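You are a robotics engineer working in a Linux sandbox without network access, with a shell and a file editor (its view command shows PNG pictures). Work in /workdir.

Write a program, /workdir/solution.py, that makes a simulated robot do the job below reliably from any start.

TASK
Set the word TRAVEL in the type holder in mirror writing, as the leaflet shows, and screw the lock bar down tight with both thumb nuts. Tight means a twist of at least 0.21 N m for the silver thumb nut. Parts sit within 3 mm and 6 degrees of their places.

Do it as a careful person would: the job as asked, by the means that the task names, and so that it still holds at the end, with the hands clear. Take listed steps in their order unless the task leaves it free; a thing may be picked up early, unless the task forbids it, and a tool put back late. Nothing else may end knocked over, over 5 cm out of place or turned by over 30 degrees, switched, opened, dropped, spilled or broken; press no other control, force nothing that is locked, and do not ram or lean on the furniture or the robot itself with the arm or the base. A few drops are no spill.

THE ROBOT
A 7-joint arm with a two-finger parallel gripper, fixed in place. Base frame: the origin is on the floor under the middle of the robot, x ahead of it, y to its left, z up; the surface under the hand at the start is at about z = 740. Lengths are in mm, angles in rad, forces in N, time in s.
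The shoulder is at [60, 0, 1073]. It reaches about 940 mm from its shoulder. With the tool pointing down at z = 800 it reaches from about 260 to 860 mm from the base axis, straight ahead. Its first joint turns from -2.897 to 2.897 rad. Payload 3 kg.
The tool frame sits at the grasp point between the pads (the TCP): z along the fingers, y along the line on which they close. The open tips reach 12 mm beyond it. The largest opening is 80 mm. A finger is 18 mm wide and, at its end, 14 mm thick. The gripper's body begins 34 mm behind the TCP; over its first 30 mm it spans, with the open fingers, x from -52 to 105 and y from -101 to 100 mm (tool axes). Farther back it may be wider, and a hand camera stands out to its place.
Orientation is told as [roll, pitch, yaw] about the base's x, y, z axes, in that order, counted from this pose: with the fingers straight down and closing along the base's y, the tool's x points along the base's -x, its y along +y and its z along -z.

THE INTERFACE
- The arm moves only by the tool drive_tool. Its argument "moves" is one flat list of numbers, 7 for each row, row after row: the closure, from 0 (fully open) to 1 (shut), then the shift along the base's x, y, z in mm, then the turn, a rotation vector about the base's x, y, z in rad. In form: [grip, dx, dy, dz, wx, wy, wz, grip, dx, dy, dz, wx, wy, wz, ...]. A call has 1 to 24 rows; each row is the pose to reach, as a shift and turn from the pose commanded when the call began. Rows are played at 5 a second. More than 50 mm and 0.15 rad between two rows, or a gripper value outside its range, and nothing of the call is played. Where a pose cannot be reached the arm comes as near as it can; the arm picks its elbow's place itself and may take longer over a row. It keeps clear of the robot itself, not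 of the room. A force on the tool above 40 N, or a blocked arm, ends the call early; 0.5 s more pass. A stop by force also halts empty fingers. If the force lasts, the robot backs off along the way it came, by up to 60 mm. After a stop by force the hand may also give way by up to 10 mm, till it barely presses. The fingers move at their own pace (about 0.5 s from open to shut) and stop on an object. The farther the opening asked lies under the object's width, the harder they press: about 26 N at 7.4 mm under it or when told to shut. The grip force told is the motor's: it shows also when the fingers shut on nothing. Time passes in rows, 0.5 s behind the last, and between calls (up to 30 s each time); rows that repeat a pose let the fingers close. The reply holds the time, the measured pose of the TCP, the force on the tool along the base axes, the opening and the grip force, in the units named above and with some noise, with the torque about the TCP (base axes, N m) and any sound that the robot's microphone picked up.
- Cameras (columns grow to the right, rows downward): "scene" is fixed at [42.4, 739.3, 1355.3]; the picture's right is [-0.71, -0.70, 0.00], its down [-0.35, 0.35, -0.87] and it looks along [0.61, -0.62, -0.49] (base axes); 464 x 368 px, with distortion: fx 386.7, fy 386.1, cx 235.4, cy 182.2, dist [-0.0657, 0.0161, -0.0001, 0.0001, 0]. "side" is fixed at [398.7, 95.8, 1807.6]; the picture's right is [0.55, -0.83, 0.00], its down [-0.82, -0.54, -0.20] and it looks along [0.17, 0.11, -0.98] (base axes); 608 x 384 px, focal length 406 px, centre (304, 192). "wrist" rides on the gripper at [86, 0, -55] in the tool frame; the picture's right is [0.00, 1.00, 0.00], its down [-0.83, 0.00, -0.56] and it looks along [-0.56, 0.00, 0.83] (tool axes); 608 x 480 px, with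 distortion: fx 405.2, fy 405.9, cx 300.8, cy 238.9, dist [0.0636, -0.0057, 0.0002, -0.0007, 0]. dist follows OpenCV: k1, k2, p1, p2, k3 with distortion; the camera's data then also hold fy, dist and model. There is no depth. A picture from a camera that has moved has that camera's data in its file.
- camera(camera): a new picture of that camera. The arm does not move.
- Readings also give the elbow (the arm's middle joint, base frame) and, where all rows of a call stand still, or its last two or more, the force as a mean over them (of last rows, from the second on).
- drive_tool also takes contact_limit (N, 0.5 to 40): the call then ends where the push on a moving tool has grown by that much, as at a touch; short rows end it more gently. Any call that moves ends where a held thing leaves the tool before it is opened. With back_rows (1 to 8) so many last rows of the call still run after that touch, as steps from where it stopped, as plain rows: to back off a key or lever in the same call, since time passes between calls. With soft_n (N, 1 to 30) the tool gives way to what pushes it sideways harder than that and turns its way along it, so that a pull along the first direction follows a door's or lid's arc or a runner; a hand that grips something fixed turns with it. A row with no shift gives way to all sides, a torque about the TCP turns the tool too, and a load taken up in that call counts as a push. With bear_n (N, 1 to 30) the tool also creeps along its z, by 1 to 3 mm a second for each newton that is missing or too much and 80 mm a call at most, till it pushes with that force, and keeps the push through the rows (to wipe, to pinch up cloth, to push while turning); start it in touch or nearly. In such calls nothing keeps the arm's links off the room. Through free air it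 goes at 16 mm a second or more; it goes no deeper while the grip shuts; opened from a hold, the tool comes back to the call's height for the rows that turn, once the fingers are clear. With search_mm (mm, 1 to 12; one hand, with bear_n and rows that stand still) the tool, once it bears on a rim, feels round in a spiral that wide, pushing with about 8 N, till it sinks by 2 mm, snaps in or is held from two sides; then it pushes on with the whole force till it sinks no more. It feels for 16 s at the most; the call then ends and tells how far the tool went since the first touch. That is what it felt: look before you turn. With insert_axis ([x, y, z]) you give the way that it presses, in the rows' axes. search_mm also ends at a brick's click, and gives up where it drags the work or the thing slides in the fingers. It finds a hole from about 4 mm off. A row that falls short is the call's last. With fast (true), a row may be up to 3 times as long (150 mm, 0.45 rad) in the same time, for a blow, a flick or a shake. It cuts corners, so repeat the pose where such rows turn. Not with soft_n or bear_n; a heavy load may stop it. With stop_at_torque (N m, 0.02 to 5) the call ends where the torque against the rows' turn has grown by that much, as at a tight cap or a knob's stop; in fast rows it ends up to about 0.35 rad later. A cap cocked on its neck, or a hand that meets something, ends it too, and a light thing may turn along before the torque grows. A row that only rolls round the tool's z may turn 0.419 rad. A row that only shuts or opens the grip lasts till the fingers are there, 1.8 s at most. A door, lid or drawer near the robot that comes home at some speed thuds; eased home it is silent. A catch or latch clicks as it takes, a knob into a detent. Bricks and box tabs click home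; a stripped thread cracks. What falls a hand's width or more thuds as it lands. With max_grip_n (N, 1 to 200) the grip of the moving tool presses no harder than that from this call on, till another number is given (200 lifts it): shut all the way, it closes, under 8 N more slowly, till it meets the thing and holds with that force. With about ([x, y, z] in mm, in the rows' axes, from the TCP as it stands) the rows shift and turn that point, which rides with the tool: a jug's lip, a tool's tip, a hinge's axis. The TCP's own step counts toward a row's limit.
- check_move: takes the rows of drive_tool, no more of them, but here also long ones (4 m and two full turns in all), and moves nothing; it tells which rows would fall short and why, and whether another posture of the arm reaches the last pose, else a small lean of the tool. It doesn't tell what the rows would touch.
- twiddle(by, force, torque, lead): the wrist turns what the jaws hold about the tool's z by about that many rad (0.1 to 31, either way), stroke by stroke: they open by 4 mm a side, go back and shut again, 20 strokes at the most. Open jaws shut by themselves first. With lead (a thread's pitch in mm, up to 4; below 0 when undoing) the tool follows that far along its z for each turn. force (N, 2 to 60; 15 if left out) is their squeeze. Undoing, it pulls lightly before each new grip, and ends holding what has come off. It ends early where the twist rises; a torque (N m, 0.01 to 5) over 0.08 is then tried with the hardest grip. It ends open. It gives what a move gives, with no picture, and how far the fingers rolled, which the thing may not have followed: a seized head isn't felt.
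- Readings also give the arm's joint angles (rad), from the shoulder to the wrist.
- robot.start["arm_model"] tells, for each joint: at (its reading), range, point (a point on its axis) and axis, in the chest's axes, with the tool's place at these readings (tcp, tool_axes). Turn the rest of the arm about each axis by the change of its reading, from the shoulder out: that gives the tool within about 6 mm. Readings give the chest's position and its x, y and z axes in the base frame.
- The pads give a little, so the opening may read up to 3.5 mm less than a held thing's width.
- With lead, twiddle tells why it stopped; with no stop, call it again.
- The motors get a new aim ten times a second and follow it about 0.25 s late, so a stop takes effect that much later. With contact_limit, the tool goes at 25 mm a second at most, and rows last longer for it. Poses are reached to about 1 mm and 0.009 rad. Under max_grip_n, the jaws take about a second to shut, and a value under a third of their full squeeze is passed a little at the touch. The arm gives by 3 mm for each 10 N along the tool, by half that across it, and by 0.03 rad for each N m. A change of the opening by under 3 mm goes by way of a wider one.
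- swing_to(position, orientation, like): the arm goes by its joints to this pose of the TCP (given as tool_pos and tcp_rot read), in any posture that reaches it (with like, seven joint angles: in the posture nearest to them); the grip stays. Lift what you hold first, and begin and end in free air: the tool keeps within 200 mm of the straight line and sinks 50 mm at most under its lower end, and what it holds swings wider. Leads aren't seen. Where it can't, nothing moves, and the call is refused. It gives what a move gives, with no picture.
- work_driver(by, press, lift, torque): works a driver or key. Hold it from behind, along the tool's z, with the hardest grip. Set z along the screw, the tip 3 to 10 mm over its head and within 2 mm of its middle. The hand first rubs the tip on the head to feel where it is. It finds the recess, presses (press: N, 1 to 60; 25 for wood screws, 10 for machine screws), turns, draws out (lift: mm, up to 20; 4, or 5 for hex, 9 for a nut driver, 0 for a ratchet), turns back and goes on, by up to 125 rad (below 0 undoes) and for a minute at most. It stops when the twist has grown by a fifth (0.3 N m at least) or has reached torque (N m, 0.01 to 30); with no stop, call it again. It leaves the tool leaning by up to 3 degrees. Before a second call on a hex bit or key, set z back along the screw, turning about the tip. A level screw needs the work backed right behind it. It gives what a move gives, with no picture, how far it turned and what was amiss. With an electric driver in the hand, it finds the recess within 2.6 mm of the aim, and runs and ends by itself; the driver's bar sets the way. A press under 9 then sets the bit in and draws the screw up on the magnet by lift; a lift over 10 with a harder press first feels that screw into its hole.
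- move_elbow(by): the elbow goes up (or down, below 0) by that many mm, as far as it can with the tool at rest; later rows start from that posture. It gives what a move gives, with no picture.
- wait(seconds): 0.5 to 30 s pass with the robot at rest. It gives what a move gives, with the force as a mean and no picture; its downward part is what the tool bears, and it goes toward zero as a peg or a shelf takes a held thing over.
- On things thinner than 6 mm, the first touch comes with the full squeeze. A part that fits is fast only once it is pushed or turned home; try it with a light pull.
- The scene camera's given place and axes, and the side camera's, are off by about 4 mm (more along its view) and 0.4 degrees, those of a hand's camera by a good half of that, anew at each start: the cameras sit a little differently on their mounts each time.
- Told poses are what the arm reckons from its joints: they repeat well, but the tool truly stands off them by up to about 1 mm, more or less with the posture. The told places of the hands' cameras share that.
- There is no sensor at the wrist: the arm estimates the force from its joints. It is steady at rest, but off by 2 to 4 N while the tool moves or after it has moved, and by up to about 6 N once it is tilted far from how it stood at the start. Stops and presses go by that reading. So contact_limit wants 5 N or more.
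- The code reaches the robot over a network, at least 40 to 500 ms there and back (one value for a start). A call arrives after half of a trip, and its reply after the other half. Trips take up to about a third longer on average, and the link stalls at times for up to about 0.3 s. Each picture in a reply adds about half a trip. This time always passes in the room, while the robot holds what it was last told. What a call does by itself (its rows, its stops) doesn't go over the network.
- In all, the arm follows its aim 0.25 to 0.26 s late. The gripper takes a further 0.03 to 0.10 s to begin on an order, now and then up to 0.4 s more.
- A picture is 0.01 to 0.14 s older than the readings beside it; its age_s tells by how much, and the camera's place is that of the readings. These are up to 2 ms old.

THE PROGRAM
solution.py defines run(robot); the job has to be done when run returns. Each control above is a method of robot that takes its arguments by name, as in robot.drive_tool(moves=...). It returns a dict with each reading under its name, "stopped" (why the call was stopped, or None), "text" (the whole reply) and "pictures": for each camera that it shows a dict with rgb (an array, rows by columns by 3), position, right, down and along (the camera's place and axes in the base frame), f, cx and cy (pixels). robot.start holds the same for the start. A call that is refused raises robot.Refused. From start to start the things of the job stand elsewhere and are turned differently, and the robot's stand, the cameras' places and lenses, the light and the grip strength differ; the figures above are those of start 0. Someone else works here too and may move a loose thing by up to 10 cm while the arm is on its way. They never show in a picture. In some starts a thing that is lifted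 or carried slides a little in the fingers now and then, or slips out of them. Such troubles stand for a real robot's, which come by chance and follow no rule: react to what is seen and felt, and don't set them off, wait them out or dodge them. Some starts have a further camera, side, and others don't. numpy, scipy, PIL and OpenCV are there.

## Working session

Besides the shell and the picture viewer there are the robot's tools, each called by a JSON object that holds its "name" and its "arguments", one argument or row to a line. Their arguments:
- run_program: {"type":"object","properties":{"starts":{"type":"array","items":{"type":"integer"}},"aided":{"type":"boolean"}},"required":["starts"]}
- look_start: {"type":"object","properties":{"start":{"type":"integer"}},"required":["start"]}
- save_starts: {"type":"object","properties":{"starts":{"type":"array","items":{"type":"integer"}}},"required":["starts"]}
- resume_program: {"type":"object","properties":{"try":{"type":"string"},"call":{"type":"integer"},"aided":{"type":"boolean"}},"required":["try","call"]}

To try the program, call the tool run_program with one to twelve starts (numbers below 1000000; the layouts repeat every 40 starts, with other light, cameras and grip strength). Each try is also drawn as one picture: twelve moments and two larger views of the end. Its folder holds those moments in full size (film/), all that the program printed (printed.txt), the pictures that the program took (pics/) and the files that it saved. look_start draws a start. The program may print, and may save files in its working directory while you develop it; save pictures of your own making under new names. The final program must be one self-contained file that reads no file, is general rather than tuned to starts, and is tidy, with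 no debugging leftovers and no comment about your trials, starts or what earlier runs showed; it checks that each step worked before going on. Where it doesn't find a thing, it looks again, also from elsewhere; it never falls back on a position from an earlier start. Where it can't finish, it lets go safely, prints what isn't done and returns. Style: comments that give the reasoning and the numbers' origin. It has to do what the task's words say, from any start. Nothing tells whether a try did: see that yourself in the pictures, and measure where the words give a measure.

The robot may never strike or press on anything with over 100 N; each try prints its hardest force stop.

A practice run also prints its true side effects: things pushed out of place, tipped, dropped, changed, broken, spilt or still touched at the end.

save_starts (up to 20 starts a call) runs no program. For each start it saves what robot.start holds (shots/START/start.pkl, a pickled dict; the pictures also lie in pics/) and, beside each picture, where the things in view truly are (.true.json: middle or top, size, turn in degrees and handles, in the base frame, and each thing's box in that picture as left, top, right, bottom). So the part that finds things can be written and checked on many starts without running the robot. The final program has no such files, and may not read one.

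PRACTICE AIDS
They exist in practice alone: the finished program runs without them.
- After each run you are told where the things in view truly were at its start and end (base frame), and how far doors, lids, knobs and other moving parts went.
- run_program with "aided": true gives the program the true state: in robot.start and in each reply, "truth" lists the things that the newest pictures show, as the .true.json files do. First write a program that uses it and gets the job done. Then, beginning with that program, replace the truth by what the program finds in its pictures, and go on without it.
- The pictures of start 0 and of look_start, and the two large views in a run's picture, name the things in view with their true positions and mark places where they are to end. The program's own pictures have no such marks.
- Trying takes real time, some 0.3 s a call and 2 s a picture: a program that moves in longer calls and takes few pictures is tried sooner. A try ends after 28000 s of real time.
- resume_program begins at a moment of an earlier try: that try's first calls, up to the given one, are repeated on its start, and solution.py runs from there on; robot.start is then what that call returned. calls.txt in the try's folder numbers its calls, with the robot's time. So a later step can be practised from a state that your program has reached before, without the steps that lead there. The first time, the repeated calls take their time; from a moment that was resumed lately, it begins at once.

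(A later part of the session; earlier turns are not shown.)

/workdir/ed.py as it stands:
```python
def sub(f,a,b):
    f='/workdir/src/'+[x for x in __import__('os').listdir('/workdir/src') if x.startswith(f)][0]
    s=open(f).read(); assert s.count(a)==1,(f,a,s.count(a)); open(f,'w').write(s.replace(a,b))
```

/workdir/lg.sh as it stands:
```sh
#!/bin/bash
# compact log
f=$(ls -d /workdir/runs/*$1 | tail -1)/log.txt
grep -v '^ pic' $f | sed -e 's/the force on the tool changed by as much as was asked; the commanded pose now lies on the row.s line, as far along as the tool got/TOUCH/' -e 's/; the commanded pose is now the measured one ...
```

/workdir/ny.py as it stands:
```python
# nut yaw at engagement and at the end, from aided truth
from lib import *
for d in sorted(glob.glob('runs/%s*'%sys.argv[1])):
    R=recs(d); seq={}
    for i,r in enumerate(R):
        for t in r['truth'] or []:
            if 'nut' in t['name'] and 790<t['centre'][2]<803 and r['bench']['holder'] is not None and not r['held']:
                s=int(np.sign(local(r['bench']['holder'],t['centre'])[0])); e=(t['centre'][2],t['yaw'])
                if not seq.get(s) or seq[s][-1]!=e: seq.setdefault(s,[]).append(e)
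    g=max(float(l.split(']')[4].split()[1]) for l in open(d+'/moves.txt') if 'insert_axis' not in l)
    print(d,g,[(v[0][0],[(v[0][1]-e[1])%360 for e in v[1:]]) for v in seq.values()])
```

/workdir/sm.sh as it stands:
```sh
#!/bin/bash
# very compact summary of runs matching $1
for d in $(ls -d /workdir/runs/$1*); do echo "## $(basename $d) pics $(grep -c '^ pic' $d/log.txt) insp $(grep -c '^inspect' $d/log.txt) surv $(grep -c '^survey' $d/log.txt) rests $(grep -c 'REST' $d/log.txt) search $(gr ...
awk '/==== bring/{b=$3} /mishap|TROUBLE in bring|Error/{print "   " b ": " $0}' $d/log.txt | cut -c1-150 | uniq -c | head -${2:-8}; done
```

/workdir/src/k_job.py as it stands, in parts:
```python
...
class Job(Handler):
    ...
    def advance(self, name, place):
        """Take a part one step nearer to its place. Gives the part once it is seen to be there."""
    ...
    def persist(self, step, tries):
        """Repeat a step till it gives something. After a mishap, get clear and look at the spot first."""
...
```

```bash
cd /workdir; ./lg.sh 037_start82 190 | sed -n '/==== bring V/,$p' | grep -v "inspect" | head -120; python ny.py 037
```

```text
==== bring V
 update [38, 39] 0.2s ['None@[696. 487.4 749.8] t90 y-96 s0.0'] [] doubts []
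 update [40, 41] 1.7s ['E@[820.9 35.4 768.8] t0 y-9 s1.9', '+None@[862.3 -56.1 757.2] t60 y-178 s0.0'] ['-L@[862.2 -56.7 755.6] t59 y-91 s1.1'] doubts [('N', 868, 14, 754)]
 update [42, 43] 0.3s ['None@[695.6 487.4 749.8] t90 y-107 s0.0', 'K@[634.2 370.5 768.6] t0 y-90 s2.1'] [] doubts [('N', 868, 14, 754)]
 update [44, 45] 0.1s ['V@[696. 487.6 749.6] t90 y135 s0.8'] [] doubts [('N', 868, 14, 754)]
plan 9.5s V@[696. 487.6 749.6] t90 y135 s0.8 k 911 REST [ 515. -165. 761.] t110 at [ 7. -0. 9.] lean 15->5 cost 1.2 [691.071 0.787 -1.076]
 update [46] 0.0s ['V@[695.7 487.6 749.6] t90 y138 s0.8'] [] doubts [('N', 868, 14, 754)]
hold [ 1.007 -0.413 -0.33 -0. 0.001 0.001] 0.79 opening 19.7
 update [47] 0.0s [] [] doubts [('N', 868, 14, 754)]
 #236 drive_tool {'contact_limit': 5} | stopped in row 6: TOUCH | time: 458.8 ; tool_pos: [521.4, -175.0, 765.0] ; ft_force: [0.4, 1.8, 0.6] ; torque: [-0.24, 0.15, -0.05] ; gripper_width: 1
 update [48, 49] 0.5s ['+V@[ 522.6 -178.6 749.3] t90 y24 s1.4'] ['-V@[ 524. -180. 754.9] t110 y-60 s0.8'] doubts [('N', 868, 14, 754)]
 update [50, 51] 0.1s ['V@[ 522.7 -178.6 749.5] t90 y129 s1.4'] [] doubts [('N', 868, 14, 754)]
plan 3.4s V@[ 522.7 -178.6 749.5] t90 y129 s1.4 k 1025 REST [506. 357. 742.] t11 at [10. -0. 33.] lean 45->34 cost 1.3 [570.25 1.257 0.558]
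 update [52] 0.0s ['V@[ 522.8 -178.6 749.4] t90 y128 s1.4'] [] doubts [('N', 868, 14, 754)]
hold [-0.064 0.865 -0.369 -0.001 -0. 0.001] 0.99 opening 15.7
 update [53] 0.0s [] [] doubts [('N', 868, 14, 754)]
 update [54, 55] 0.2s ['V@[505.5 356.4 758.8] t0 y-59 s2.2'] [] doubts [('N', 868, 14, 754)]
plan 0.0s V@[505.5 356.4 758.8] t0 y-59 s2.2 k 1064 final at [ 0. 0. 32.5] lean 0->0 cost 0.1 [491.427 0.445 -1.43 ]
 update [56] 0.1s ['V@[505.5 356. 758.8] t0 y-60 s2.4'] [] doubts [('N', 868, 14, 754)]
 #288 drive_tool {} | stopped in row 10: the held thing left the tool | time: 552.5 ; tool_pos: [635.5, 168.6, 846.7] ; ft_force: [0.9, 0.0, -1.2] ; torque: [-0.04, 0.29, 0.01] ; gripper_wid
TROUBLE in travel the hand did not get there (stopped in row 10: the held thing left the tool)
mishap: the hand did not get there (stopped in row 10: the held thing left the tool)
 update [57, 58] 1.3s ['nut@[582.4 66.8 757.1] t0 y158 s0.0'] [] doubts [('N', 868, 14, 754)]
 update [59, 60] 0.2s ['E@[821. 35.5 768.8] t0 y-9 s1.9', 'None@[862.1 -56.2 757.3] t61 y-178 s0.0'] [] doubts []
 update [61, 62] 1.1s ['E@[821. 35.3 768.8] t0 y-9 s1.9', 'None@[862.2 -56.2 757.3] t60 y-178 s0.0'] [] doubts [('N', 868, 18, 754)]
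plan 9.7s None@[862.2 -56.2 757.3] t60 y-178 s0.0 k 970 REST [ 515. -164. 751.] t93 at [10. -0. 33.] lean 15->18 cost 0.9 [684.859 0.645 -0.082]
 update [63] 0.1s ['None@[863.1 -55.9 756.6] t60 y-178 s0.0'] [] doubts []
hold [-1.604 -0.633 1.913 -0. -0. -0.001] 0.68 opening 14.8
 update [64] 0.0s [] [] doubts []
 update [65, 66] 0.1s ['L@[ 524.3 -180.9 748.8] t95 y-149 s1.4'] [] doubts []
 update [67, 68] 0.1s ['L@[ 524.8 -180.9 749. ] t95 y-148 s1.4'] [] doubts []
plan 3.6s L@[ 524.8 -180.9 749. ] t95 y-148 s1.4 k 592 REST [ 526. -183. 742.] t11 at [ -0. -10. 33.] lean 43->42 cost 1.7 [571.135 1.242 0.517]
 update [69] 0.4s [] ['-L@[ 524.8 -180.9 749. ] t95 y-148 s1.4'] doubts [('T', 524, -181, 754)]
 update [70, 71] 0.5s ['nut@[ 631.5 -111.7 757.1] t0 y-175 s0.0', '+None@[ 524.2 -180.9 748.7] t96 y-61 s0.0'] [] doubts []
 update [72, 73] 0.1s ['L@[ 524.3 -181. 748.8] t95 y-149 s1.4'] [] doubts []
plan 3.4s L@[ 524.3 -181. 748.8] t95 y-149 s1.4 k 1565 REST [504. 364. 742.] t11 at [ -0. -10. 33.] lean 27->56 cost 1.2 [517.877 0.905 -2.605]
 update [74] 0.1s ['L@[ 524.2 -181.2 749. ] t95 y-150 s1.4'] [] doubts []
mishap: type L slipped out of the fingers
 update [76, 77] 0.9s ['+None@[511.2 275.8 749.1] t95 y-72 s0.0', '+None@[503.7 404.1 749.4] t97 y-88 s0.0'] [] doubts []
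 update [78, 79] 0.1s ['None@[511.1 275.9 749.2] t96 y-71 s0.0'] [] doubts []
 update [80, 81] 0.2s ['None@[504.1 403.9 748.5] t96 y-87 s0.0'] [] doubts []
 update [82, 83] 0.1s ['V@[511.3 275.9 748.8] t96 y-71 s1.2'] [] doubts []
plan 10.9s V@[511.3 275.9 748.8] t96 y-71 s1.2 k 777 REST [533. 264. 751.] t95 at [ 0. 10. 33.] lean 2->3 cost 0.3 [445.004 0.357 0.217]
 update [84] 0.4s ['+V@[473.2 350. 748.8] t94 y-15 s1.4'] ['-V@[511.3 275.9 748.8] t96 y-71 s1.2'] doubts []
 update [85, 86] 0.2s ['None@[503.7 404.2 748.8] t97 y-86 s0.0', 'V@[472.2 350.2 749.2] t95 y-13 s1.4'] [] doubts []
plan 10.9s V@[472.2 350.2 749.2] t95 y-13 s1.4 k 777 REST [533. 264. 751.] t95 at [ 0. 10. 33.] lean 2->3 cost 0.2 [460.614 0.397 -0.644]
 update [87] 0.1s ['None@[503.8 404.4 748.7] t97 y-87 s0.0', 'V@[472.2 350.5 749.1] t95 y-13 s1.4'] [] doubts []
hold [ 5.87 -0.68 -4.255 -0.001 0.001 -0.001] 0.59 opening 18.8
 update [88] 0.0s [] [] doubts []
 #425 drive_tool {'contact_limit': 5} | stopped in row 5: TOUCH | time: 825.6 ; tool_pos: [520.0, 288.4, 760.3] ; ft_force: [-0.9, -0.1, -2.2] ; torque: [-0.08, 0.08, -0.21] ; gripper_width:
 update [89, 90] 0.6s ['+V@[526. 276.9 749.3] t95 y-149 s1.4'] ['-V@[524. 280. 749.6] t95 y-150 s1.4'] doubts []
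 update [91, 92] 0.1s ['V@[526.1 277.3 749.3] t95 y-152 s1.4'] [] doubts []
plan 3.8s V@[526.1 277.3 749.3] t95 y-152 s1.4 k 1444 REST [ 524. -184. 742.] t11 at [ 0. 10. 33.] lean 42->42 cost 1.5 [503.368 0.649 -1.154]
 update [93] 0.0s ['V@[526. 277.3 749.2] t95 y-151 s1.4'] [] doubts []
hold [ 1.172 1.278 0.935 0.004 -0. -0.004] 0.76 opening 18.8
 update [94] 0.0s [] [] doubts []
 update [95, 96] 0.3s ['V@[ 524.2 -184. 758.8] t0 y-179 s2.1'] [] doubts []
plan 0.0s V@[ 524.2 -184. 758.8] t0 y-179 s2.1 k 1071 final at [ 0. 0. 32.5] lean 7->8 cost 0.1 [445.059 0.5 -0.366]
 update [97] 0.1s ['V@[ 524.3 -184. 758.8] t0 y180 s2.5'] [] doubts []
 #483 drive_tool {} | stopped in row 12: the held thing left the tool | time: 947.7 ; tool_pos: [593.5, -24.1, 846.6] ; ft_force: [-2.1, 0.6, -1.6] ; torque: [-0.03, -0.15, 0.09] ; gripper_w
TROUBLE in travel the hand did not get there (stopped in row 12: the held thing left the tool)
mishap: the hand did not get there (stopped in row 12: the held thing left the tool)
 update [98, 99] 1.7s ['nut@[582.3 66.3 756.9] t0 y159 s0.0', '+None@[510.7 -90.6 749.8] t90 y-63 s0.0'] [] doubts []
 update [100, 101] 0.2s ['None@[504. 404.1 748.8] t96 y-88 s0.0'] [] doubts []
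 update [102, 103] 0.3s ['V@[510.5 -90.8 749.5] t90 y-51 s1.4'] [] doubts []
 update [104, 105] 0.3s ['V@[510.5 -90.6 749.7] t90 y-104 s1.4'] [] doubts []
plan 11.6s V@[510.5 -90.6 749.7] t90 y-104 s1.4 k 70 REST [533. 264. 751.] t93 at [-10. 0. 33.] lean 8->5 cost 0.2 [397.084 0.394 -3.159]
 update [106] 0.0s ['V@[510.5 -90.8 749.8] t90 y-106 s1.4'] [] doubts []
hold [ 0.308 0.654 0.315 0.001 -0.002 0.003] 0.85 opening 15.7
 update [107] 0.0s [] [] doubts []
 #530 drive_tool {'contact_limit': 5} | stopped in row 6: TOUCH | time: 1050.4 ; tool_pos: [517.7, 293.4, 759.4] ; ft_force: [-0.3, -0.7, -2.1] ; torque: [-0.01, 0.11, 0.01] ; gripper_width:
 update [108, 109] 0.1s ['V@[525. 280.5 749.6] t90 y24 s1.4'] [] doubts []
plan 3.9s V@[525. 280.5 749.6] t90 y24 s1.4 k 173 REST [526. 277. 742.] t11 at [-10. 0. 33.] lean 45->34 cost 1.3 [504.794 0.662 -1.14 ]
 update [110] 0.4s [] ['-V@[525. 280.5 749.6] t90 y24 s1.4'] doubts [('T', 530, 280, 754)]
 update [111, 112] 0.5s ['None@[504. 404.3 749.1] t96 y-89 s0.0', '+V@[522.3 285.8 752.3] t90 y-159 s1.4'] [] doubts []
 update [113, 114] 0.7s ['+V@[524.6 280.4 749.3] t90 y36 s1.4'] ['-V@[522.3 285.8 752.3] t90 y-159 s1.4'] doubts [('N', 717, 221, 764)]
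 update [115, 116] 0.5s ['V@[524.7 280.6 749.6] t90 y33 s1.4'] [] doubts [('N', 715, 222, 764)]
plan 11.3s V@[524.7 280.6 749.6] t90 y33 s1.4 k 1139 REST [522. 283. 742.] t11 at [-10. 0. 33.] lean 22->56 cost 2.3 [477.215 0.452 1.844]
 update [117] 0.1s ['V@[525.1 280.4 749.8] t90 y33 s1.4'] [] doubts [('N', 715, 222, 764)]
 #583 drive_tool {} | stopped in row 1: the held thing left the tool | time: 1187.3 ; tool_pos: [518.4, 292.3, 786.0] ; ft_force: [-1.6, -1.2, -2.2] ; torque: [0.06, -0.13, -0.02] ; gripper_
TROUBLE in travel the hand did not get there (stopped in row 1: the held thing left the tool)
mishap: the hand did not get there (stopped in row 1: the held thing left the tool)
TROUBLE in bring the hand did not get there (stopped in row 1: the held thing left the tool)
END cpu 177.383049737
runs/037_start103 38.6 [(799.0, [74.0]), (799.0, [84.0])]
runs/037_start109 22.8 [(799.0, [71.0]), (799.0, [73.0])]
runs/037_start110 34.7 [(799.0, [81.0, 80.0]), (799.0, [84.0])]
runs/037_start111 27.7 [(799.0, [74.0, 73.0]), (799.0, [78.0])]
runs/037_start116 38.5 [(799.0, [83.0]), (799.0, [85.0])]
runs/037_start119 37.7 [(799.0, [79.0]), (799.0, [76.0])]
runs/037_start159 23.9 [(799.0, [71.0]), (799.0, [74.0])]
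runs/037_start80 27.8 [(799.0, [70.0]), (799.0, [76.0])]
runs/037_start82 29.8 []
runs/037_start84 43.8 [(799.0, [76.0, 75.0]), (799.0, [80.0])]
runs/037_start85 43.7 [(799.0, [75.0]), (799.0, [81.0])]
runs/037_start91 35.7 [(799.0, [80.0, 79.0]), (799.0, [78.0])]
```

```bash
cd /workdir && ./lg.sh 037_start103 420 | grep -v "stroke\|update\|inspect" | grep -B6 -A3 -m1 "stops so far"; for r in 033 034 035 037; do for d in runs/${r}_*; do sed -n '/==== bring bar/,/==== bring nut/p' $d/log.txt | grep -A2 "^ down" | grep -v "pic\|holder" | sed -e 's/.*drive_tool {.bear_n.*} | //' -e 's/| time.*tool_pos//' -e 's/; mean force.*//' | cut -c1-170 | tr '\n' ' ' | tr -s ' '; echo; done; done | grep search
```

```text
 in_place the bar [-0.515 -0.256 -0.513 0. 0.004 0. ] 1.0 
==== bring nut
plan 0.4s nut@[705.3 10.6 756.7] t0 y-78 s0.0 k 480 final at [ 0. 0. 14.5] lean 0->0 cost 1.6 [566.546 0.585 0.324]
hold [-1.242 -0.498 -0.553 -0. -0. 0. ] 0.77 opening 26.5
holder [-0.146 0.139 0.195 0. -0. 0.001] 0.84
 off [-0.505 -0.164 0.457 -0.003 0.004 0.003]
 #226 drive_tool {'contact_limit': 5} | stopped in row 6: TOUCH | time: 389.0 ; tool_pos: [615.4, 120.3, 815.7] ; ft_force: [-0.8, -0.2, 1.1] ; torque: [0.02, -0.02, 0.09] ; gripper_width: 26.5 ; grasp_force: 37.6 ; stops so far: 1, the hardest at 40 N
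 down [-0.486 -0.284 -9.144 -0.003 0.004 0.003]
 #227 drive_tool {'bear_n': 8, 'search_mm': 3, 'insert_axis': [0, 0, -1]} | stopped in row 5: it sank and bears again, or is held from two sides | time: 391.6 ; tool_pos: [615.0, 120.0, 806.4] ; ft_force: [-0.5, 0.6, 1.3] ; mean force: [-1.98, -0.07, 5.83] ; torque: [-0.04, 0.02, 0.18] ; gripper_width: 25.2 ; grasp_force: 38.2 ; the tool went since the first touch: [-0.6, -0.4, -8.9] ; stops so far: 1, the hardest at
 search [-0.01 -0.104 0.156 -0.002 0.004 0.003]
 down [ 0.188 -0.294 -22.366 0.002 0.005 0.003] stopped in row 5: it sank and bears again, or is held from two sides; the commanded pose is now the measured one : [664.0, 120.9, 791.6] ; ft_force: [-0.2, -0.8, 2.2] search [-0.514 0.478 -2.765 -0.004 0.002 -0.002] 
 down [-0.184 -0.245 -3.059 -0.001 0. 0.007] hold [ 0.001 0.118 0.13 -0. -0.001 0.001] 0.72 opening 33.2 -- down [ -0.228 -0.504 -22.592 0.006 -0.002 -0.002] stopped in row 5: it sank and bears again, or is held from two sides; the commanded pose is now the measured one : [614.0, 169.6, 804.0] ; ft_force: [1.2, -0.7, 1.6] search [ 0.768 0.707 -14.793 0.013 -0.054 -0.008] -- down [ -0.831 0.022 -11.234 0.003 0.003 0.001] stopped in row 5: it sank and bears again, or is held from two sides; the commanded pose is now the measured one : [615.1, 170.0, 792.0] ; ft_force: [1.4, -0.1, 1.3] search [-1.172 -0.866 -1.034 -0.003 0.003 -0.013] 
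 down [ 0.588 0.307 -20.149 -0.003 -0. -0.004] stopped in row 5: it sank and bears again, or is held from two sides; the commanded pose is now the measured one : [664.5, 20.5, 792.1] ; ft_force: [-1.0, -1.4, 0.8] search [-0.981 -0.068 -0.648 0.004 -0.008 -0.005] 
 down [ -0.482 -0.768 -21.813 0.005 -0. 0.004] stopped in row 5: it sank and bears again, or is held from two sides; the commanded pose is now the measured one : [614.7, 72.1, 793.0] ; ft_force: [-1.1, -1.4, 1.0] search [-1.432 0.573 -2.32 -0.003 0.001 0.004] 
 down [ -0.971 0.325 -10.627 0. 0.001 -0.001] None : [492.1, 517.9, 791.4] ; ft_force: [3.7, 5.8, 6.4] search [ 0.397 0.68 -2.631 0.005 0.007 0.017] 
 down [ -0.097 -0.594 -10.879 0.001 0.001 0.002] stopped in row 5: it sank and bears again, or is held from two sides; the commanded pose is now the measured one : [614.1, -79.3, 795.3] ; ft_force: [-0.5, 0.8, 2.9] search [-0.911 -0.194 -4.881 0.009 0. 0.001] -- down [ 0.138 -0.877 -10.268 -0.003 0.004 -0.001] stopped in row 5: it sank and bears again, or is held from two sides; the commanded pose is now the measured one : [615.8, -79.7, 795.2] ; ft_force: [0.0, -0.3, 1.8] search [ 0.544 -2.374 -6.668 -0.003 0.001 -0.001] -- down [ -0.668 0.011 -17.866 -0.002 0.001 -0.001] None : [615.8, -78.9, 794.7] ; ft_force: [-10.0, -7.4, 9.3] search [-2.655 -1.099 2.635 0.002 0.01 0.004] 
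 down [ 0.791 0.287 -21.839 -0.001 -0.007 -0. ] stopped in row 5: it sank and bears again, or is held from two sides; the commanded pose is now the measured one : [613.8, 220.3, 791.4] ; ft_force: [-1.5, -0.1, 0.7] search [-0.405 0.912 -2.236 0.002 0.031 -0.002] 
 down [-0.333 -0.088 -3.202 -0.005 0.003 0.008] hold [ 0.031 0.083 -0.127 0. 0. -0.001] 0.63 opening 33.4 -- down [ -0.214 -0.159 -22.614 0.002 0.003 -0.002] stopped in row 5: it sank and bears again, or is held from two sides; the commanded pose is now the measured one : [615.6, 121.1, 804.1] ; ft_force: [0.2, -0.7, -1.2] search [ -0.871 -0.309 -14.809 -0.011 0.042 0.009] -- down [ 0.356 -0.42 -4.145 0.004 -0.001 0.001] None : [614.0, 121.3, 792.7] ; ft_force: [0.7, 1.8, 6.2] search [-1.152 1.375 -3.649 -0.005 0.004 0.011] -- down [ -0.125 -0.537 -21.211 -0.001 0.005 -0.001] None : [613.2, 121.8, 792.6] ; ft_force: [-5.1, -9.3, 6.7] search [-1.832 0.716 -3.211 -0.004 0.005 -0.019] -- down [ 0.102 -0.622 -22.316 0.002 0.001 0.005] stopped in row 5: it sank and bears again, or is held from two sides; the commanded pose is now the measured one : [612.7, 120.4, 792.9] ; ft_force: [1.2, 0.4, -0.3] search [-1.28 0.183 -2.815 -0.001 -0.001 -0.002] 
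 down [ 0.303 -0.058 -21.677 -0. -0.002 -0.003] stopped in row 5: it sank and bears again, or is held from two sides; the commanded pose is now the measured one : [664.5, 121.7, 792.3] ; ft_force: [0.6, -0.7, 1.7] search [-2.855 0.653 -2.067 0.004 0.002 0.005] 
 down [ 0.14 -0.11 -20.734 0.006 -0.001 -0.006] stopped in row 5: the force on the tool passed its limit at 40 N (the readings are from after the stop); the commanded pose is now the measured one : [665.2, 69.3, 792.7] search [-0.185 -0.394 -1.033 0.001 0.002 -0.003] 
 down [ 0.085 -0.505 -22.16 0.001 -0.001 0.003] stopped in row 5: it sank and bears again, or is held from two sides; the commanded pose is now the measured one : [518.1, -350.0, 791.5] ; ft_force: [2.3, -0.5, 1.8] search [-1.508 0.352 -3.054 0.001 0.004 0.006] -- down [ -0.243 -0.435 -22.14 -0.003 -0.004 0.005] stopped in row 5: it sank and bears again, or is held from two sides; the commanded pose is now the measured one : [517.0, -350.7, 791.7] ; ft_force: [1.0, -0.3, 1.3] search [-0.443 0.78 -3.535 0. 0.015 -0.001] -- down [-0.585 -0.267 -3.342 0.001 0.001 -0.002] hold [ 0.154 -0.165 0.025 0.001 0.002 -0. ] 0.73 opening 33.7 -- down [-0.313 -0.108 -3.543 0.003 -0.007 -0.002] mishap: the bar does not go in -- down [ -0.56 -0.399 -22.344 0.002 0. -0.004] stopped in row 5: it sank and bears again, or is held from two sides; the commanded pose is now the measured one : [518.1, -349.9, 792.5] ; ft_force: [1.7, 0.2, 1.1] search [-1.79 0.28 -0.336 0. -0.024 0.002] 
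 down [ -0.557 -0.411 -20.968 -0.002 -0.001 -0.008] stopped in row 5: it sank and bears again, or is held from two sides; the commanded pose is now the measured one : [664.9, 169.9, 792.1] ; ft_force: [0.7, -0.6, 0.3] search [-0.878 -0.377 -2.669 -0.004 0.01 -0.004] 
 down [ 0.352 -0.033 -21.885 -0.002 0.001 -0.001] stopped in row 5: it sank and bears again, or is held from two sides; the commanded pose is now the measured one : [615.1, 69.8, 793.0] ; ft_force: [-0.3, 1.7, 0.2] search [-1.435 -0.08 0.009 0.002 -0.02 -0.006] 
 down [ 0.103 -0.073 -21.589 -0.001 0. 0.005] stopped in row 5: it sank and bears again, or is held from two sides; the commanded pose is now the measured one : [615.1, 20.4, 792.3] ; ft_force: [0.2, 0.5, 1.8] search [-1.896 -0.116 -2.378 -0.003 -0.007 -0.002] 
 down [ -0.219 -0.033 -21.082 0.002 0.002 0.007] stopped in row 5: the force on the tool passed its limit at 40 N (the readings are from after the stop); the commanded pose is now the measured one : [714.2, 69.9, 791.8] search [ 0.267 0.213 -1.982 0.002 0.002 0.005] 
 down [ -0.065 -0.302 -22.066 -0.002 -0.001 0.008] stopped in row 5: it sank and bears again, or is held from two sides; the commanded pose is now the measured one : [614.6, 170.7, 792.3] ; ft_force: [-1.6, 0.4, 2.1] search [-0.623 0.647 -2.07 -0.004 -0.003 -0.001] 
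 down [ -0.103 -0.393 -22.344 -0.005 0.003 0. ] stopped in row 5: it sank and bears again, or is held from two sides; the commanded pose is now the measured one : [665.0, 120.8, 792.2] ; ft_force: [-1.3, -2.4, -1.3] search [-0.584 0.305 -2.14 0.001 0.022 -0.005] 
 down [ 0.056 -0.079 -21.703 0.002 -0.002 0.005] stopped in row 5: it sank and bears again, or is held from two sides; the commanded pose is now the measured one : [614.7, 120.8, 792.3] ; ft_force: [0.3, -2.6, 0.2] search [-1.623 0.827 -2.101 -0. 0.038 -0.005] 
 down [ -0.125 -0.419 -23.044 -0.001 0.003 0.005] stopped in row 5: it sank and bears again, or is held from two sides; the commanded pose is now the measured one : [438.8, 567.2, 792.1] ; ft_force: [1.2, -2.6, 1.9] search [-0.991 0.875 -3.646 -0.003 -0.005 -0.002] 
 down [ -0.202 -0.135 -21.821 0. -0.001 -0.002] stopped in row 5: the force on the tool passed its limit at 40 N (the readings are from after the stop); the commanded pose is now the measured one : [614.6, 220.8, 792.1 search [-1.071 0.66 -1.82 0. -0.001 -0.002] 
 down [ 0.138 -0.192 -21.473 -0.002 0.004 0.001] stopped in row 5: it sank and bears again, or is held from two sides; the commanded pose is now the measured one : [614.5, 70.0, 792.3] ; ft_force: [-0.1, 0.2, -2.3] search [-0.257 1.174 -1.67 0.002 0.005 -0.001] 
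 down [ 0.235 -0.294 -21.91 0.001 0. 0.002] stopped in row 5: it sank and bears again, or is held from two sides; the commanded pose is now the measured one : [612.6, 66.6, 811.4] ; ft_force: [2.7, 0.6, 0.9] search [ 3.834 2.808 -21.609 0.011 -0.001 0. ] -- down [ 0.088 0.598 -2.095 -0. 0.002 0.005] 
 down [ 7.37 -0.504 -21.043 -0.002 0.001 0.002] stopped in row 5: it sank and bears again, or is held from two sides; the commanded pose is now the measured one : [614.7, 186.4, 794.7] ; ft_force: [0.6, -0.2, 2.5] search [-1.458 0.352 0.226 0.002 0.002 0.01 ] 
 down [ -0.165 -0.425 -22.091 0.001 -0.001 0.001] stopped in row 5: it sank and bears again, or is held from two sides; the commanded pose is now the measured one : [614.7, 70.5, 792.1] ; ft_force: [-0.9, 1.2, 2.5] search [ 0.113 0.116 -2.391 -0.004 -0.01 0.004] 
```

```bash
cd /workdir && ./sm.sh 037 2>&1 | sed 's/the commanded pose is now the measured one//' | cut -c1-170
```

```text
## 037_start103 pics 54 insp 3 surv 1 rests 1 search 5 strokes 82 cpu 51.50
## 037_start109 pics 52 insp 2 surv 1 rests 0 search 2 strokes 84 cpu 46.07
## 037_start110 pics 48 insp 1 surv 1 rests 0 search 1 strokes 83 cpu 46.01
## 037_start111 pics 55 insp 3 surv 1 rests 1 search 1 strokes 82 cpu 56.27
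## 037_start116 pics 62 insp 6 surv 1 rests 2 search 2 strokes 82 cpu 60.05
## 037_start119 pics 84 insp 15 surv 1 rests 4 search 3 strokes 82 cpu 104.4
## 037_start159 pics 122 insp 18 surv 4 rests 4 search 4 strokes 84 cpu 112.7
## 037_start80 pics 70 insp 9 surv 1 rests 3 search 1 strokes 82 cpu 76.19
## 037_start82 pics 118 insp 30 surv 1 rests 14 search 1 strokes 0 cpu 177.3
      1    R: mishap: the hand did not get there (stopped in row 3: the held thing left the tool; )
      1    A: mishap: the hand did not get there (stopped in row 2: the held thing left the tool; )
      1    V: mishap: the hand did not get there (stopped in row 10: the held thing left the tool; )
      1    V: mishap: type L slipped out of the fingers
      1    V: mishap: the hand did not get there (stopped in row 12: the held thing left the tool; )
      1    V: mishap: the hand did not get there (stopped in row 1: the held thing left the tool; )
      1    V: TROUBLE in bring the hand did not get there (stopped in row 1: the held thing left the tool; )
## 037_start84 pics 81 insp 13 surv 1 rests 4 search 5 strokes 82 cpu 92.66
## 037_start85 pics 100 insp 16 surv 1 rests 5 search 4 strokes 82 cpu 106.3
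      1    T: mishap: type T sits badly in the fingers
      1    R: mishap: the hand did not get there (stopped in row 11: the held thing left the tool; )
      1    bar: mishap: the hand did not get there (stopped in row 7: the held thing left the tool; )
      1    nut: mishap: the hand did not get there (stopped in row 24: the held thing left the tool; )
## 037_start91 pics 61 insp 5 surv 1 rests 2 search 5 strokes 82 cpu 63.46
```

```bash
cd /workdir && python - <<'E'
from ed import sub
sub('k_','''        return self.persist(lambda: self.advance(name, place), 16)''','''        """Get a part to its place. Each time that it falls over, that takes four or five more steps."""
        return self.persist(lambda: self.advance(name, place), 40)''')
E
sed -n 116,410p src/f_bench.py
```

```text
    def in_play(self, view, spot):
        """Whether a spot is on or near the board, and not a drawing on the leaflet."""
        near = (abs(local(self.board, spot)[:2]) < BOARD_HALF + 170).all()
        return near and not hidden(self.sheet(), spot + 25 * unit(view.eye - spot), view.eye)

    def showing(self, part, views, share=0.7):
        """The views that show enough of a part, from near enough and not at a grazing angle."""
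        points, blockers = apply(part.T, part.shape.points[::4]), self.blockers(part.middle, part, 150)
        return [view for view in views if view.scale(part.middle) > 0.9 and unit(view.eye - part.middle)[2] > 0.35
                and view.shows(points, blockers).mean() > share]

    def brass_map(self, view, but=None, glare=-0.2):
        """1 on brass that no known type explains, -1 on bare bench, near 0 where one cannot tell."""
        image = np.maximum(2 * view.brass - 1, np.where(view.glare, glare, -1)).astype(np.float32)
        image[silhouette(view, self.things(but)) & (image < -0.2)] = -0.2
        known = [b for part in self.of(TYPE) if part is not but for b in part.boxes]
        image[silhouette(view, known + view.fingers + placed(self.board, BAR_RESTS), 1.5)] = 0
        image[[0, -1]] = image[:, [0, -1]] = 0
        return image

    def settle(self, part, T, views, slack, reaches=(6, 4, 2.5, 1.5)):
        """Fit a part from a first guess. If it rests flat, its height is known, which steadies the rest."""
        shape = part.shape
        blockers = self.blockers(apply(T, shape.middle), part, 150 if shape is BAR else 90)
        free, agreement = fit(shape, T, views, blockers, slack, reaches=reaches)
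        # A part that is all but level and does not rest on a level surface would have to float.
        options = [(free, agreement - 0.15 * (resting_axes(shape, free, 5 * DEG) is not None))]
        for start in (T, free):
            axes, middle = resting_axes(shape, start, 12 * DEG), apply(start, shape.middle)
            if axes is None:
                continue
            levels = [self.tops(apply(start, shape.skin), part).max()] if shape is BAR else self.levels(middle, 9, part)
            heights = levels + rest_height(shape, axes)
            height = heights[abs(heights - middle[2]).argmin()]
            if abs(height - middle[2]) < (14 if shape is BAR else 6):
                # Moving along the line of sight keeps the part where it shows in the picture.
                middle = views[-1].on_level(views[-1].project(middle), height)[0]
                flat, agreement = fit(shape, pose(axes, middle - axes @ shape.middle), views, blockers, LEVEL,
                                      reaches=reaches)
                options.append((flat, agreement + 0.06))
        return max(options, key=lambda option: option[1])

    def plausible(self, part, T):
        """Whether the part would stand clear of the bench, the holder and the other loose parts."""
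        others = [b for other in self.parts if other is not part and other.shape is not BAR for b in other.boxes]
        others += placed(self.holder, HOLDER.boxes[:1 if part.shape is TYPE else 2])  # the second box has the pockets
        points = apply(T, part.shape.skin)
        return (distance_to(self.floor(), points).min() > -3.5
                and (distance_to(others, points) < -2.5).mean() < 0.03)

    def refit(self, part, views, guesses=None):
        """Fit a part anew and tell whether the views bear it out."""
        results = []
        # Brass that faces the lamp shows plain white, so glare does not speak against a type.
        maps = [self.brass_map(view, part, glare=0.6) for view in views] if part.shape is TYPE else None
        # One view tells height and tilt poorly, so a known part keeps them.
        slack = LEVEL if guesses is None and len(views) == 1 else np.array([3, 3, 3, 0.1, 0.1, 0.3])

        def consider(guess):
            T, score = self.settle(part, guess, views, slack)
            letter, sharpness = None, 0.0
            if part.shape is TYPE:
                blockers = self.blockers(T[:3, 3], part)
                letter, turned, sharpness = read_letter(T, views, blockers)
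                if letter:
                    # The letter tells which way the oblong stem is turned; the better pose gives a surer letter.
                    T, score = self.settle(part, turned, views, slack, (3, 2, 1.5))
                    letter, T, sharpness = read_letter(T, views, blockers)
                cover, most = brass_cover(T[None], views, maps, blockers)
                score += 0.25 * bool(letter) + 0.8 * min(float(cover[0] / most[0]) - 0.6, 0.1)
            elif part.shape is NUT:
                score -= 0.5 * (not (self.shows_hole if abs(T[2, 2]) > 0.25 else self.shows_rim)(T, views))
            else:
                score -= 0.5 * (not self.shows_red(T, views, part))
            results.append((score - (not self.plausible(part, T)), T, letter, sharpness))

        def best():
            return max(results, key=lambda result: result[0])

        for guess in [part.T] if guesses is None else guesses:
            consider(guess)
            if best()[0] > 1.05:
                break
        # Nearly symmetric twins of the best pose lie beyond the reach of the fit.
        if part.shape is TYPE and not (best()[2] or part.name):
            for twin in (turn(np.pi * X), turn(90 * DEG * Z)):
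                consider(about_middle(TYPE, best()[1], twin))
        elif part.shape is NUT:
            consider(best()[1] @ pose(turn(15 * DEG * Z)))
            if abs(best()[1][2, 2]) < 0.25:  # on its rim, the boss may be on either side of the head
                consider(best()[1] @ pose(turn(np.pi * X), 18 * Z))
        elif part.shape is BAR:
            consider(fit_lengthwise(BAR, best()[1], views, self.blockers(best()[1][:3, 3], part, 150), slack, 36)[0])
        score, T, letter, sharpness = best()
        # Glare washes edges out, so less is asked of a known part that lies in it.
        points = apply(T, part.shape.skin)
        glare = np.mean([sample(view.glare.astype(np.float32), view.project(points)) for view in views])
        if score < 0.55 - 0.3 * glare * (guesses is None):
            return False
        closeness = max(view.scale(T[:3, 3]) for view in views)
        if tilt(T) > FALLEN:  # such a face is seen only at a slant, so its letter is no more than a hint
            sharpness = min(sharpness, LEGIBLE)
        if letter and sharpness >= min(part.sharpness, LEGIBLE):
            part.name, part.sharpness, part.T = letter, sharpness, T
        if closeness > min(part.closeness, 1.8):
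            part.closeness, part.T = closeness, T
        return True

    @staticmethod
    def shows_hole(T, views):
        for view, end in itertools.product(views, (0, NUT_HEIGHT)):
            mouth = apply(T, end * Z)
            if unit(view.eye - mouth) @ T[:3, 2] * (1 if end else -1) > 0.3 and view.shows(mouth):
                metal = view.project(apply(T, np.c_[polygon(5.5, 16), np.full(16, end)]))
                if (sample(view.grey, view.project(mouth)) < 0.85 * np.percentile(sample(view.grey, metal), 20)
                        and abs(np.median(sample(view.redness, metal))) < 0.25):
                    return True
        return False

    def shows_rim(self, T, views):
        middle = apply(T, 9 * Z)
        return (abs(self.levels(middle, 5) + 13.5 - middle[2]).min() < 3
                and all(abs(sample(view.redness, view.project(middle + 13.5 * Z))) < 0.1 for view in views))

    def shows_red(self, T, views, part):
        points = apply(T, grid(range(-110, 111, 10), (-13, 13), BAR_THICKNESS / 2)).reshape(-1, 3)
        seen = []
        for view in views:
            # The holder's stripe is red too, so what shows in front of it tells nothing.
            striped = hidden(placed(self.holder, STRIPE), 2 * points - view.eye, view.eye)
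            seen += list(sample(view.redness, view.project(points))[view.shows(points, self.things(part)) & ~striped])
        return len(seen) > 5 and np.mean(np.array(seen) > 0.4) > 0.8

    def update(self, views):
        """Drop the parts that are no longer where they were, and add those that are new in the views."""
        for part in [part for part in self.parts if part.place is None]:
            showing = self.showing(part, views, {TYPE: 0.7, BAR: 0.45, NUT: 0.85}[part.shape])
            if showing and not self.refit(part, sorted(showing, key=lambda view: view.scale(part.middle))[-3:]):
                self.forget(part)
        self.doubts = [(shape, spot) for shape, spot in self.doubts
                       if not any(view.shows(spot, self.things(), 40) for view in views)]
        if not self.of(BAR):
            self.add_bar(views)
        self.add_types(views)
        self.add_nuts(views)
        self.doubts = [(shape, spot) for shape, spot in self.doubts
                       if all(norm(spot - part.middle) > 22 for part in self.parts)]

    def on_board(self, T):
        return shifted(levelled(T), (self.board[2, 3] - T[2, 3]) * Z)

    def move_holder(self, T):
        """The holder stands loose on the board, and what has been put in place goes along with it."""
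        self.holder = T
        for part in self.assembled:
            part.T = T @ part.place

    def assembly(self):
        """The holder as one shape with the tops of the parts in it, which hide most of its own edges."""
        edges, opaque = list(HOLDER.edges), list(HOLDER.opaque)
        for part in self.assembled:
            top = 2 * part.shape.middle[2]
            edges += placed_edges(part.place, [e for e in part.shape.edges if min(e[0][2], e[1][2]) > top - 0.1])
            opaque += placed(part.place, part.shape.boxes)
        return Shape(opaque, edges, 3.0, play=0.4)

    def follow_holder(self, view):
        """Fit the holder anew and tell whether the view bears it out."""
        others = [b for part in self.parts if part.place is None for b in placed(part.T, part.shape.boxes, 0.7)]
        slack = np.array([2, 2, 0.3, 0.0005, 0.0005, 0.02])
        T, agreement = fit_lengthwise(self.assembly(), self.on_board(self.holder), [view], others, slack)
        log("holder", offset(self.holder, T), round(agreement, 2))
        if agreement > 0.58:
            self.move_holder(T)
        return agreement > 0.58

    def put(self, part, place):
        part.place, part.T = place, self.holder @ place

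    def in_place(self, part, view):
        """Whether a view shows a part home in its place, and a type with its letter the right way up."""
        blockers = self.blockers(part.middle, part, 150)
        # Its guides hold the part sideways, so what a misfit can tell is that it stands proud.
        guesses = [part.T @ pose(turn(angle * DEG * Z)) for angle in ((0, 10, 20) if part.shape is NUT else (0,))]
        T, agreement = max((fit(part.shape, guess, [view], blockers, np.array([0.3, 0.3, 2, 0.005, 0.005, 0.03]))
                            for guess in guesses), key=lambda f: f[1])
        off = norm((T - part.T)[:3, 3])
        log(" in_place", part, offset(part.T, T), round(agreement, 2), read_letter(T, [view], blockers)[::2] if part.shape is TYPE else "")
        if part.shape is TYPE:
            letter, upright, _ = read_letter(T, [view], blockers)
            # The letter is the better witness: the dark face's edges hardly show against the holder.
            return letter == part.name and apart(upright, part.T)[1] < 6 * DEG and agreement > 0.3 and off < 2.2
        return agreement > 0.55 and off < 2.2

    def nearest_views(self, views, spot):
        clear = [view for view in views if view.shows(spot + 10 * Z, self.blockers(spot), 15 * view.scale(spot))]
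        return sorted(clear, key=lambda view: view.scale(spot))[-3:]

    def add_types(self, views):
        tried = []
        while len(tried) < 24:
            blobs = []
            for view in views:
                fresh = cv2.morphologyEx((self.brass_map(view) > 0.3).astype(np.uint8), cv2.MORPH_OPEN, np.ones((5, 5)))
                _, _, stats, centres = cv2.connectedComponentsWithStats(fresh)
                for pixel, area in zip(centres[1:], stats[1:, cv2.CC_STAT_AREA]):
                    spot = self.first_hit(view, pixel, 14)
                    # The least that a whole type shows is about 250 square mm.
                    if (area / view.scale(spot) ** 2 > 120 and self.in_play(view, spot)
                            and view.shows(spot, margin=15 * view.scale(spot))
                            and all(norm(spot - other) > 6 for other in tried)):
                        blobs.append((view.scale(spot), spot, view))
            if not blobs:
                return
            _, spot, view = max(blobs, key=lambda blob: blob[0])
            tried.append(spot)
            near = self.nearest_views(views, spot) or [view]
            part = Part(TYPE, pose(None, spot))
            guesses = guess_type(near, [self.brass_map(view) for view in near], spot, self.levels(spot, 20))
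            guesses += [T for T in self.holder @ POCKETS if norm(apply(T, TYPE.middle) - spot) < 35]
            if self.refit(part, near, guesses):
                self.parts.append(part)
            else:
                self.doubt(TYPE, spot)

    def first_hit(self, view, pixel, height):
        """Where the ray through a pixel first comes within a height of what lies below it."""
        for level in self.z + np.array([BOARD_THICKNESS + HOLDER_TOP, BOARD_THICKNESS, 0]):
            spot = view.on_level(pixel, level + height)[0]
            if self.levels(spot, 1).max() > level - 2:
                break
        return spot

    def add_nuts(self, views):
        holes = [(view, pixel) for view in views for pixel in nut_holes(view, self.board[2, 3] + NUT_HEIGHT)]
        for spot in self.try_nuts(views, holes, guess_nut):
            self.doubt(NUT, spot)
        if len(self.of(NUT)) < 2 and len(views) > 1:
            rims = [(view, pixel) for view in views
                    for pixel in nut_rims(view, silhouette(view, self.things() + view.fingers, 4))]
            self.try_nuts(views, rims, guess_standing_nut)

    def try_nuts(self, views, cues, guess):
        """Add the nuts that fit at the cues' pixels. Gives the spots where none does."""
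        cues, misfits = [(view, pixel, self.first_hit(view, pixel, NUT_HEIGHT)) for view, pixel in cues], []
        for view, pixel, spot in sorted(cues, key=lambda cue: -cue[0].scale(cue[2])):
            taken = [b for part in self.parts if part.shape is not BAR for b in placed(part.T, part.shape.boxes, 3)]
            if not self.in_play(view, spot) or not view.shows(spot, taken, 12 * view.scale(spot)):
                continue
            near = [other for other in self.nearest_views(views, spot) if other is not view][-2:] + [view]
            rough = [fit(NUT, T, near, self.blockers(spot), np.array([2, 2, 1, 0.05, 0.05, 0.3]), reaches=(7, 4, 2))
                     for T in guess(view, pixel, self.levels(spot, 18))]
            part = Part(NUT, pose(None, spot), "nut")
            if self.refit(part, near, [T for T, _ in sorted(rough, key=lambda r: -r[1])[:4]]):
                self.parts.append(part)
            else:
                misfits.append(spot)
        return misfits

    def add_bar(self, views):
        """Look for a red frame of the bar's size on its rests, on the board and on the holder."""
        step = 2.0
        xs, ys = np.arange(-450, 450, step), np.arange(-300, 200, step)
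        guesses = []
        for view, height in itertools.product(views, (12, 0, HOLDER_TOP, STUD_TOP)):
            points = apply(self.board, grid(xs, ys, height + BAR_THICKNESS))
            red = sample(view.redness, view.project(points)) > 0.45
            red[red] = view.shows(points[red], self.sheet())
            for contour in cv2.findContours(red.astype(np.uint8), cv2.RETR_EXTERNAL, cv2.CHAIN_APPROX_SIMPLE)[0]:
                (column, row), size, angle = cv2.minAreaRect(contour)
                misfit = abs(max(size) * step - 230) + abs(min(size) * step - 36) / 2
                if misfit < 40 and min(size) * step > 18:
                    axes = turn((angle + 90 * (size[0] < size[1])) * DEG * Z)
                    middle = xs[0] + column * step, ys[0] + row * step, height
                    guesses.append((misfit, self.board @ pose(axes, middle)))
        guesses = [T for _, T in sorted(guesses, key=lambda guess: guess[0])[:5]]
        if not guesses:
            return
        part = Part(BAR, guesses[0], "bar")
        near, blockers = self.showing(part, views, 0.4)[-4:], self.blockers(part.middle, radius=150)
        leans = [0 * X] + [way * lean * DEG for lean in (27 * X, 55 * X, 90 * X, 7 * Y) for way in (-1, 1)]
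        rough = [fit(BAR, about_middle(BAR, T, turn(lean)), near, blockers, np.array([20, 20, 8, 0.05, 0.05, 0.5]),
                     reaches=(14, 10, 6, 3, 1.5)) for T in guesses for lean in leans if near]
        guesses = [T for T, _ in sorted(rough, key=lambda r: -r[1]) if self.shows_red(T, near, part)][:5]
        if guesses and self.refit(part, near, guesses):
            self.parts.append(part)
        else:
            self.doubt(BAR, part.middle)
```

```bash
cd /workdir && grep -n "^def " src/e_find.py src/d_vision.py; ./lg.sh 037_start159 170 | sed -n '/==== bring R/,/==== bring A/p' | head -40
```

```text
src/e_find.py:5:def find_board(views, z):
src/e_find.py:26:def fit_lengthwise(shape, near, views, blockers=(), slack=FREE, span=POCKET_PITCH / 2):
src/e_find.py:33:def find_holder(view, near, span, shape=HOLDER):
src/e_find.py:60:def calibrate(views, holders):
src/e_find.py:81:def find_leaflet(views, board):
src/e_find.py:108:def silhouette(view, boxes, grow=0.0):
src/e_find.py:121:def type_facets():
src/e_find.py:137:def brass_cover(poses, views, maps, blockers=()):
src/e_find.py:150:def about_middle(shape, T, rotation):
src/e_find.py:155:def resting_axes(shape, T, within):
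src/e_find.py:167:def rest_height(shape, axes):
src/e_find.py:172:def guess_type(views, maps, spot, levels):
src/e_find.py:210:def read_letter(T, views, blockers=()):
src/e_find.py:235:def nut_holes(view, z):
src/e_find.py:257:def guess_nut(view, pixel, levels):
src/e_find.py:270:def nut_rims(view, known):
src/e_find.py:279:def guess_standing_nut(view, pixel, levels):
src/e_find.py:286:def find_held(shape, expected, view, tool, opening, blockers):
src/d_vision.py:5:def sample(image, pixels):
src/d_vision.py:14:def ramp(value, low, high):
src/d_vision.py:18:def told_pose(picture):
src/d_vision.py:81:def match_edges(shape, T, view, blockers, reach):
src/d_vision.py:116:def misses(match, T, view, camera=None):
src/d_vision.py:121:def robust_step(errors, weights, priors, count, spread):
src/d_vision.py:134:def drift(shape, A, B, axes=np.eye(3)):
src/d_vision.py:144:def fit(shape, T, views, blockers=(), slack=FREE, prior=None, axes=np.eye(3), reaches=(6, 4, 2.5, 1.5)):
==== bring R
inspect
 update [18, 19] 0.5s [] [] doubts [('T', 473, -140, 753)]
inspect
 update [20, 21] 1.7s ['bar@[724.5 70.2 763.6] t0 y-90 s0.0', 'A@[771.6 23.3 767.5] t0 y149 s2.1'] [] doubts [('T', 473, -140, 753)]
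inspect
 update [22, 23] 0.2s ['K@[584.7 320.4 767.7] t0 y-91 s2.1'] [] doubts [('T', 473, -140, 753)]
inspect
 update [24, 25] 0.7s ['V@[540. -41.5 768.4] t0 y-137 s2.1'] [] doubts [('T', 472, -136, 753)]
inspect
 update [26, 27] 1.0s ['bar@[724.5 70.6 764.3] t0 y-90 s0.0', 'E@[754.7 213.3 767.8] t0 y18 s2.1'] [] doubts [('T', 472, -136, 753)]
survey
 update [28, 29, 30, 31, 32, 33, 34, 35] 4.0s ['F@[ 654.5 -120.1 768. ] t0 y-90 s1.8'] [] doubts [('T', 473, -143, 753)]
inspect
 update [36, 37] 0.6s [] [] doubts [('T', 473, -146, 753)]
survey
 update [38, 39, 40, 41, 42, 43, 44, 45, 46, 47, 48, 49, 50, 51, 52] 4.0s ['F@[ 654.3 -119.7 768.2] t0 y-91 s1.6', 'E@[754.7 213.4 768. ] t0 y18 s1.6', 'V@[540.3 -41.6 76
inspect
 update [53, 54] 0.4s [] [] doubts [('T', 474, -140, 753)]
survey
 update [55, 56, 57, 58, 59, 60, 61, 62] 4.9s ['bar@[724.2 71. 764.7] t0 y-90 s0.0', 'F@[ 654.5 -119.2 768.1] t0 y-90 s2.1', 'K@[584.8 320.6 768. ] t0 y-91 s1.8', 'nut@[ 
inspect
 update [63, 64] 0.6s ['R@[ 470.5 -154.4 748.8] t93 y-19 s1.3', '+None@[ 474. -132.9 748.3] t96 y-10 s0.0'] [] doubts []
inspect
 update [65, 66] 0.2s ['None@[ 474.3 -132.9 748.1] t97 y-9 s0.0'] [] doubts []
plan NONE R@[ 470.5 -154.4 748.8] t93 y-19 s1.3
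plan NONE None@[ 474.3 -132.9 748.1] t97 y-9 s0.0
push [ 500.518 -167.651 753.9 ] [ 477.33 -161.458 753.9 ]
inspect
 update [67, 68] 0.4s ['None@[ 474.4 -132.5 748. ] t97 y-3 s0.0', '+R@[ 450.8 -150.4 748.5] t93 y-17 s0.8'] [] doubts [('N', 651, 196, 763)]
inspect
 update [69, 70] 0.3s ['None@[ 474.4 -132.9 748.1] t97 y-7 s0.0', 'R@[ 450.8 -150.6 748.7] t93 y-20 s1.3'] [] doubts [('N', 651, 196, 763), ('N', 658, 82, 763)]
plan 9.6s R@[ 450.8 -150.6 748.7] t93 y-20 s1.3 k 1203 REST [ 593. -214. 760.] t93 at [-10. 0. 33.] lean 5->5 cost 1.9 [349.276 0.247 -0.102]
 update [71] 0.1s ['L@[ 474.8 -133. 747.8] t97 y97 s1.3', 'R@[ 450.6 -150.7 748.6] t93 y-20 s1.4'] [] doubts [('N', 651, 196, 763), ('N', 658, 82, 763)]
hold [-0.165 0.621 -0.218 -0.001 0.001 0.001] 0.97 opening 15.7
 update [72] 0.0s [] [] doubts [('N', 651, 196, 763), ('N', 658, 82, 763)]
 #251 drive_tool {'contact_limit': 5} | stopped in row 6: TOUCH | time: 434.8 ; tool_pos: [577.4, -243.1, 767.5] ; ft_force: [-0.1, 0.7, 3.6] ; torque: [0.02, -0.03, 0.18
inspect
 update [73, 74] 0.1s ['R@[ 584.7 -229.3 758.7] t93 y55 s1.4'] [] doubts [('N', 651, 196, 763)]
plan 3.2s R@[ 584.7 -229.3 758.7] t93 y55 s1.4 k 173 REST [ 582. -233. 751.] t11 at [-10. 0. 33.] lean 48->34 cost 1.6 [511.624 0.589 1.247]
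```

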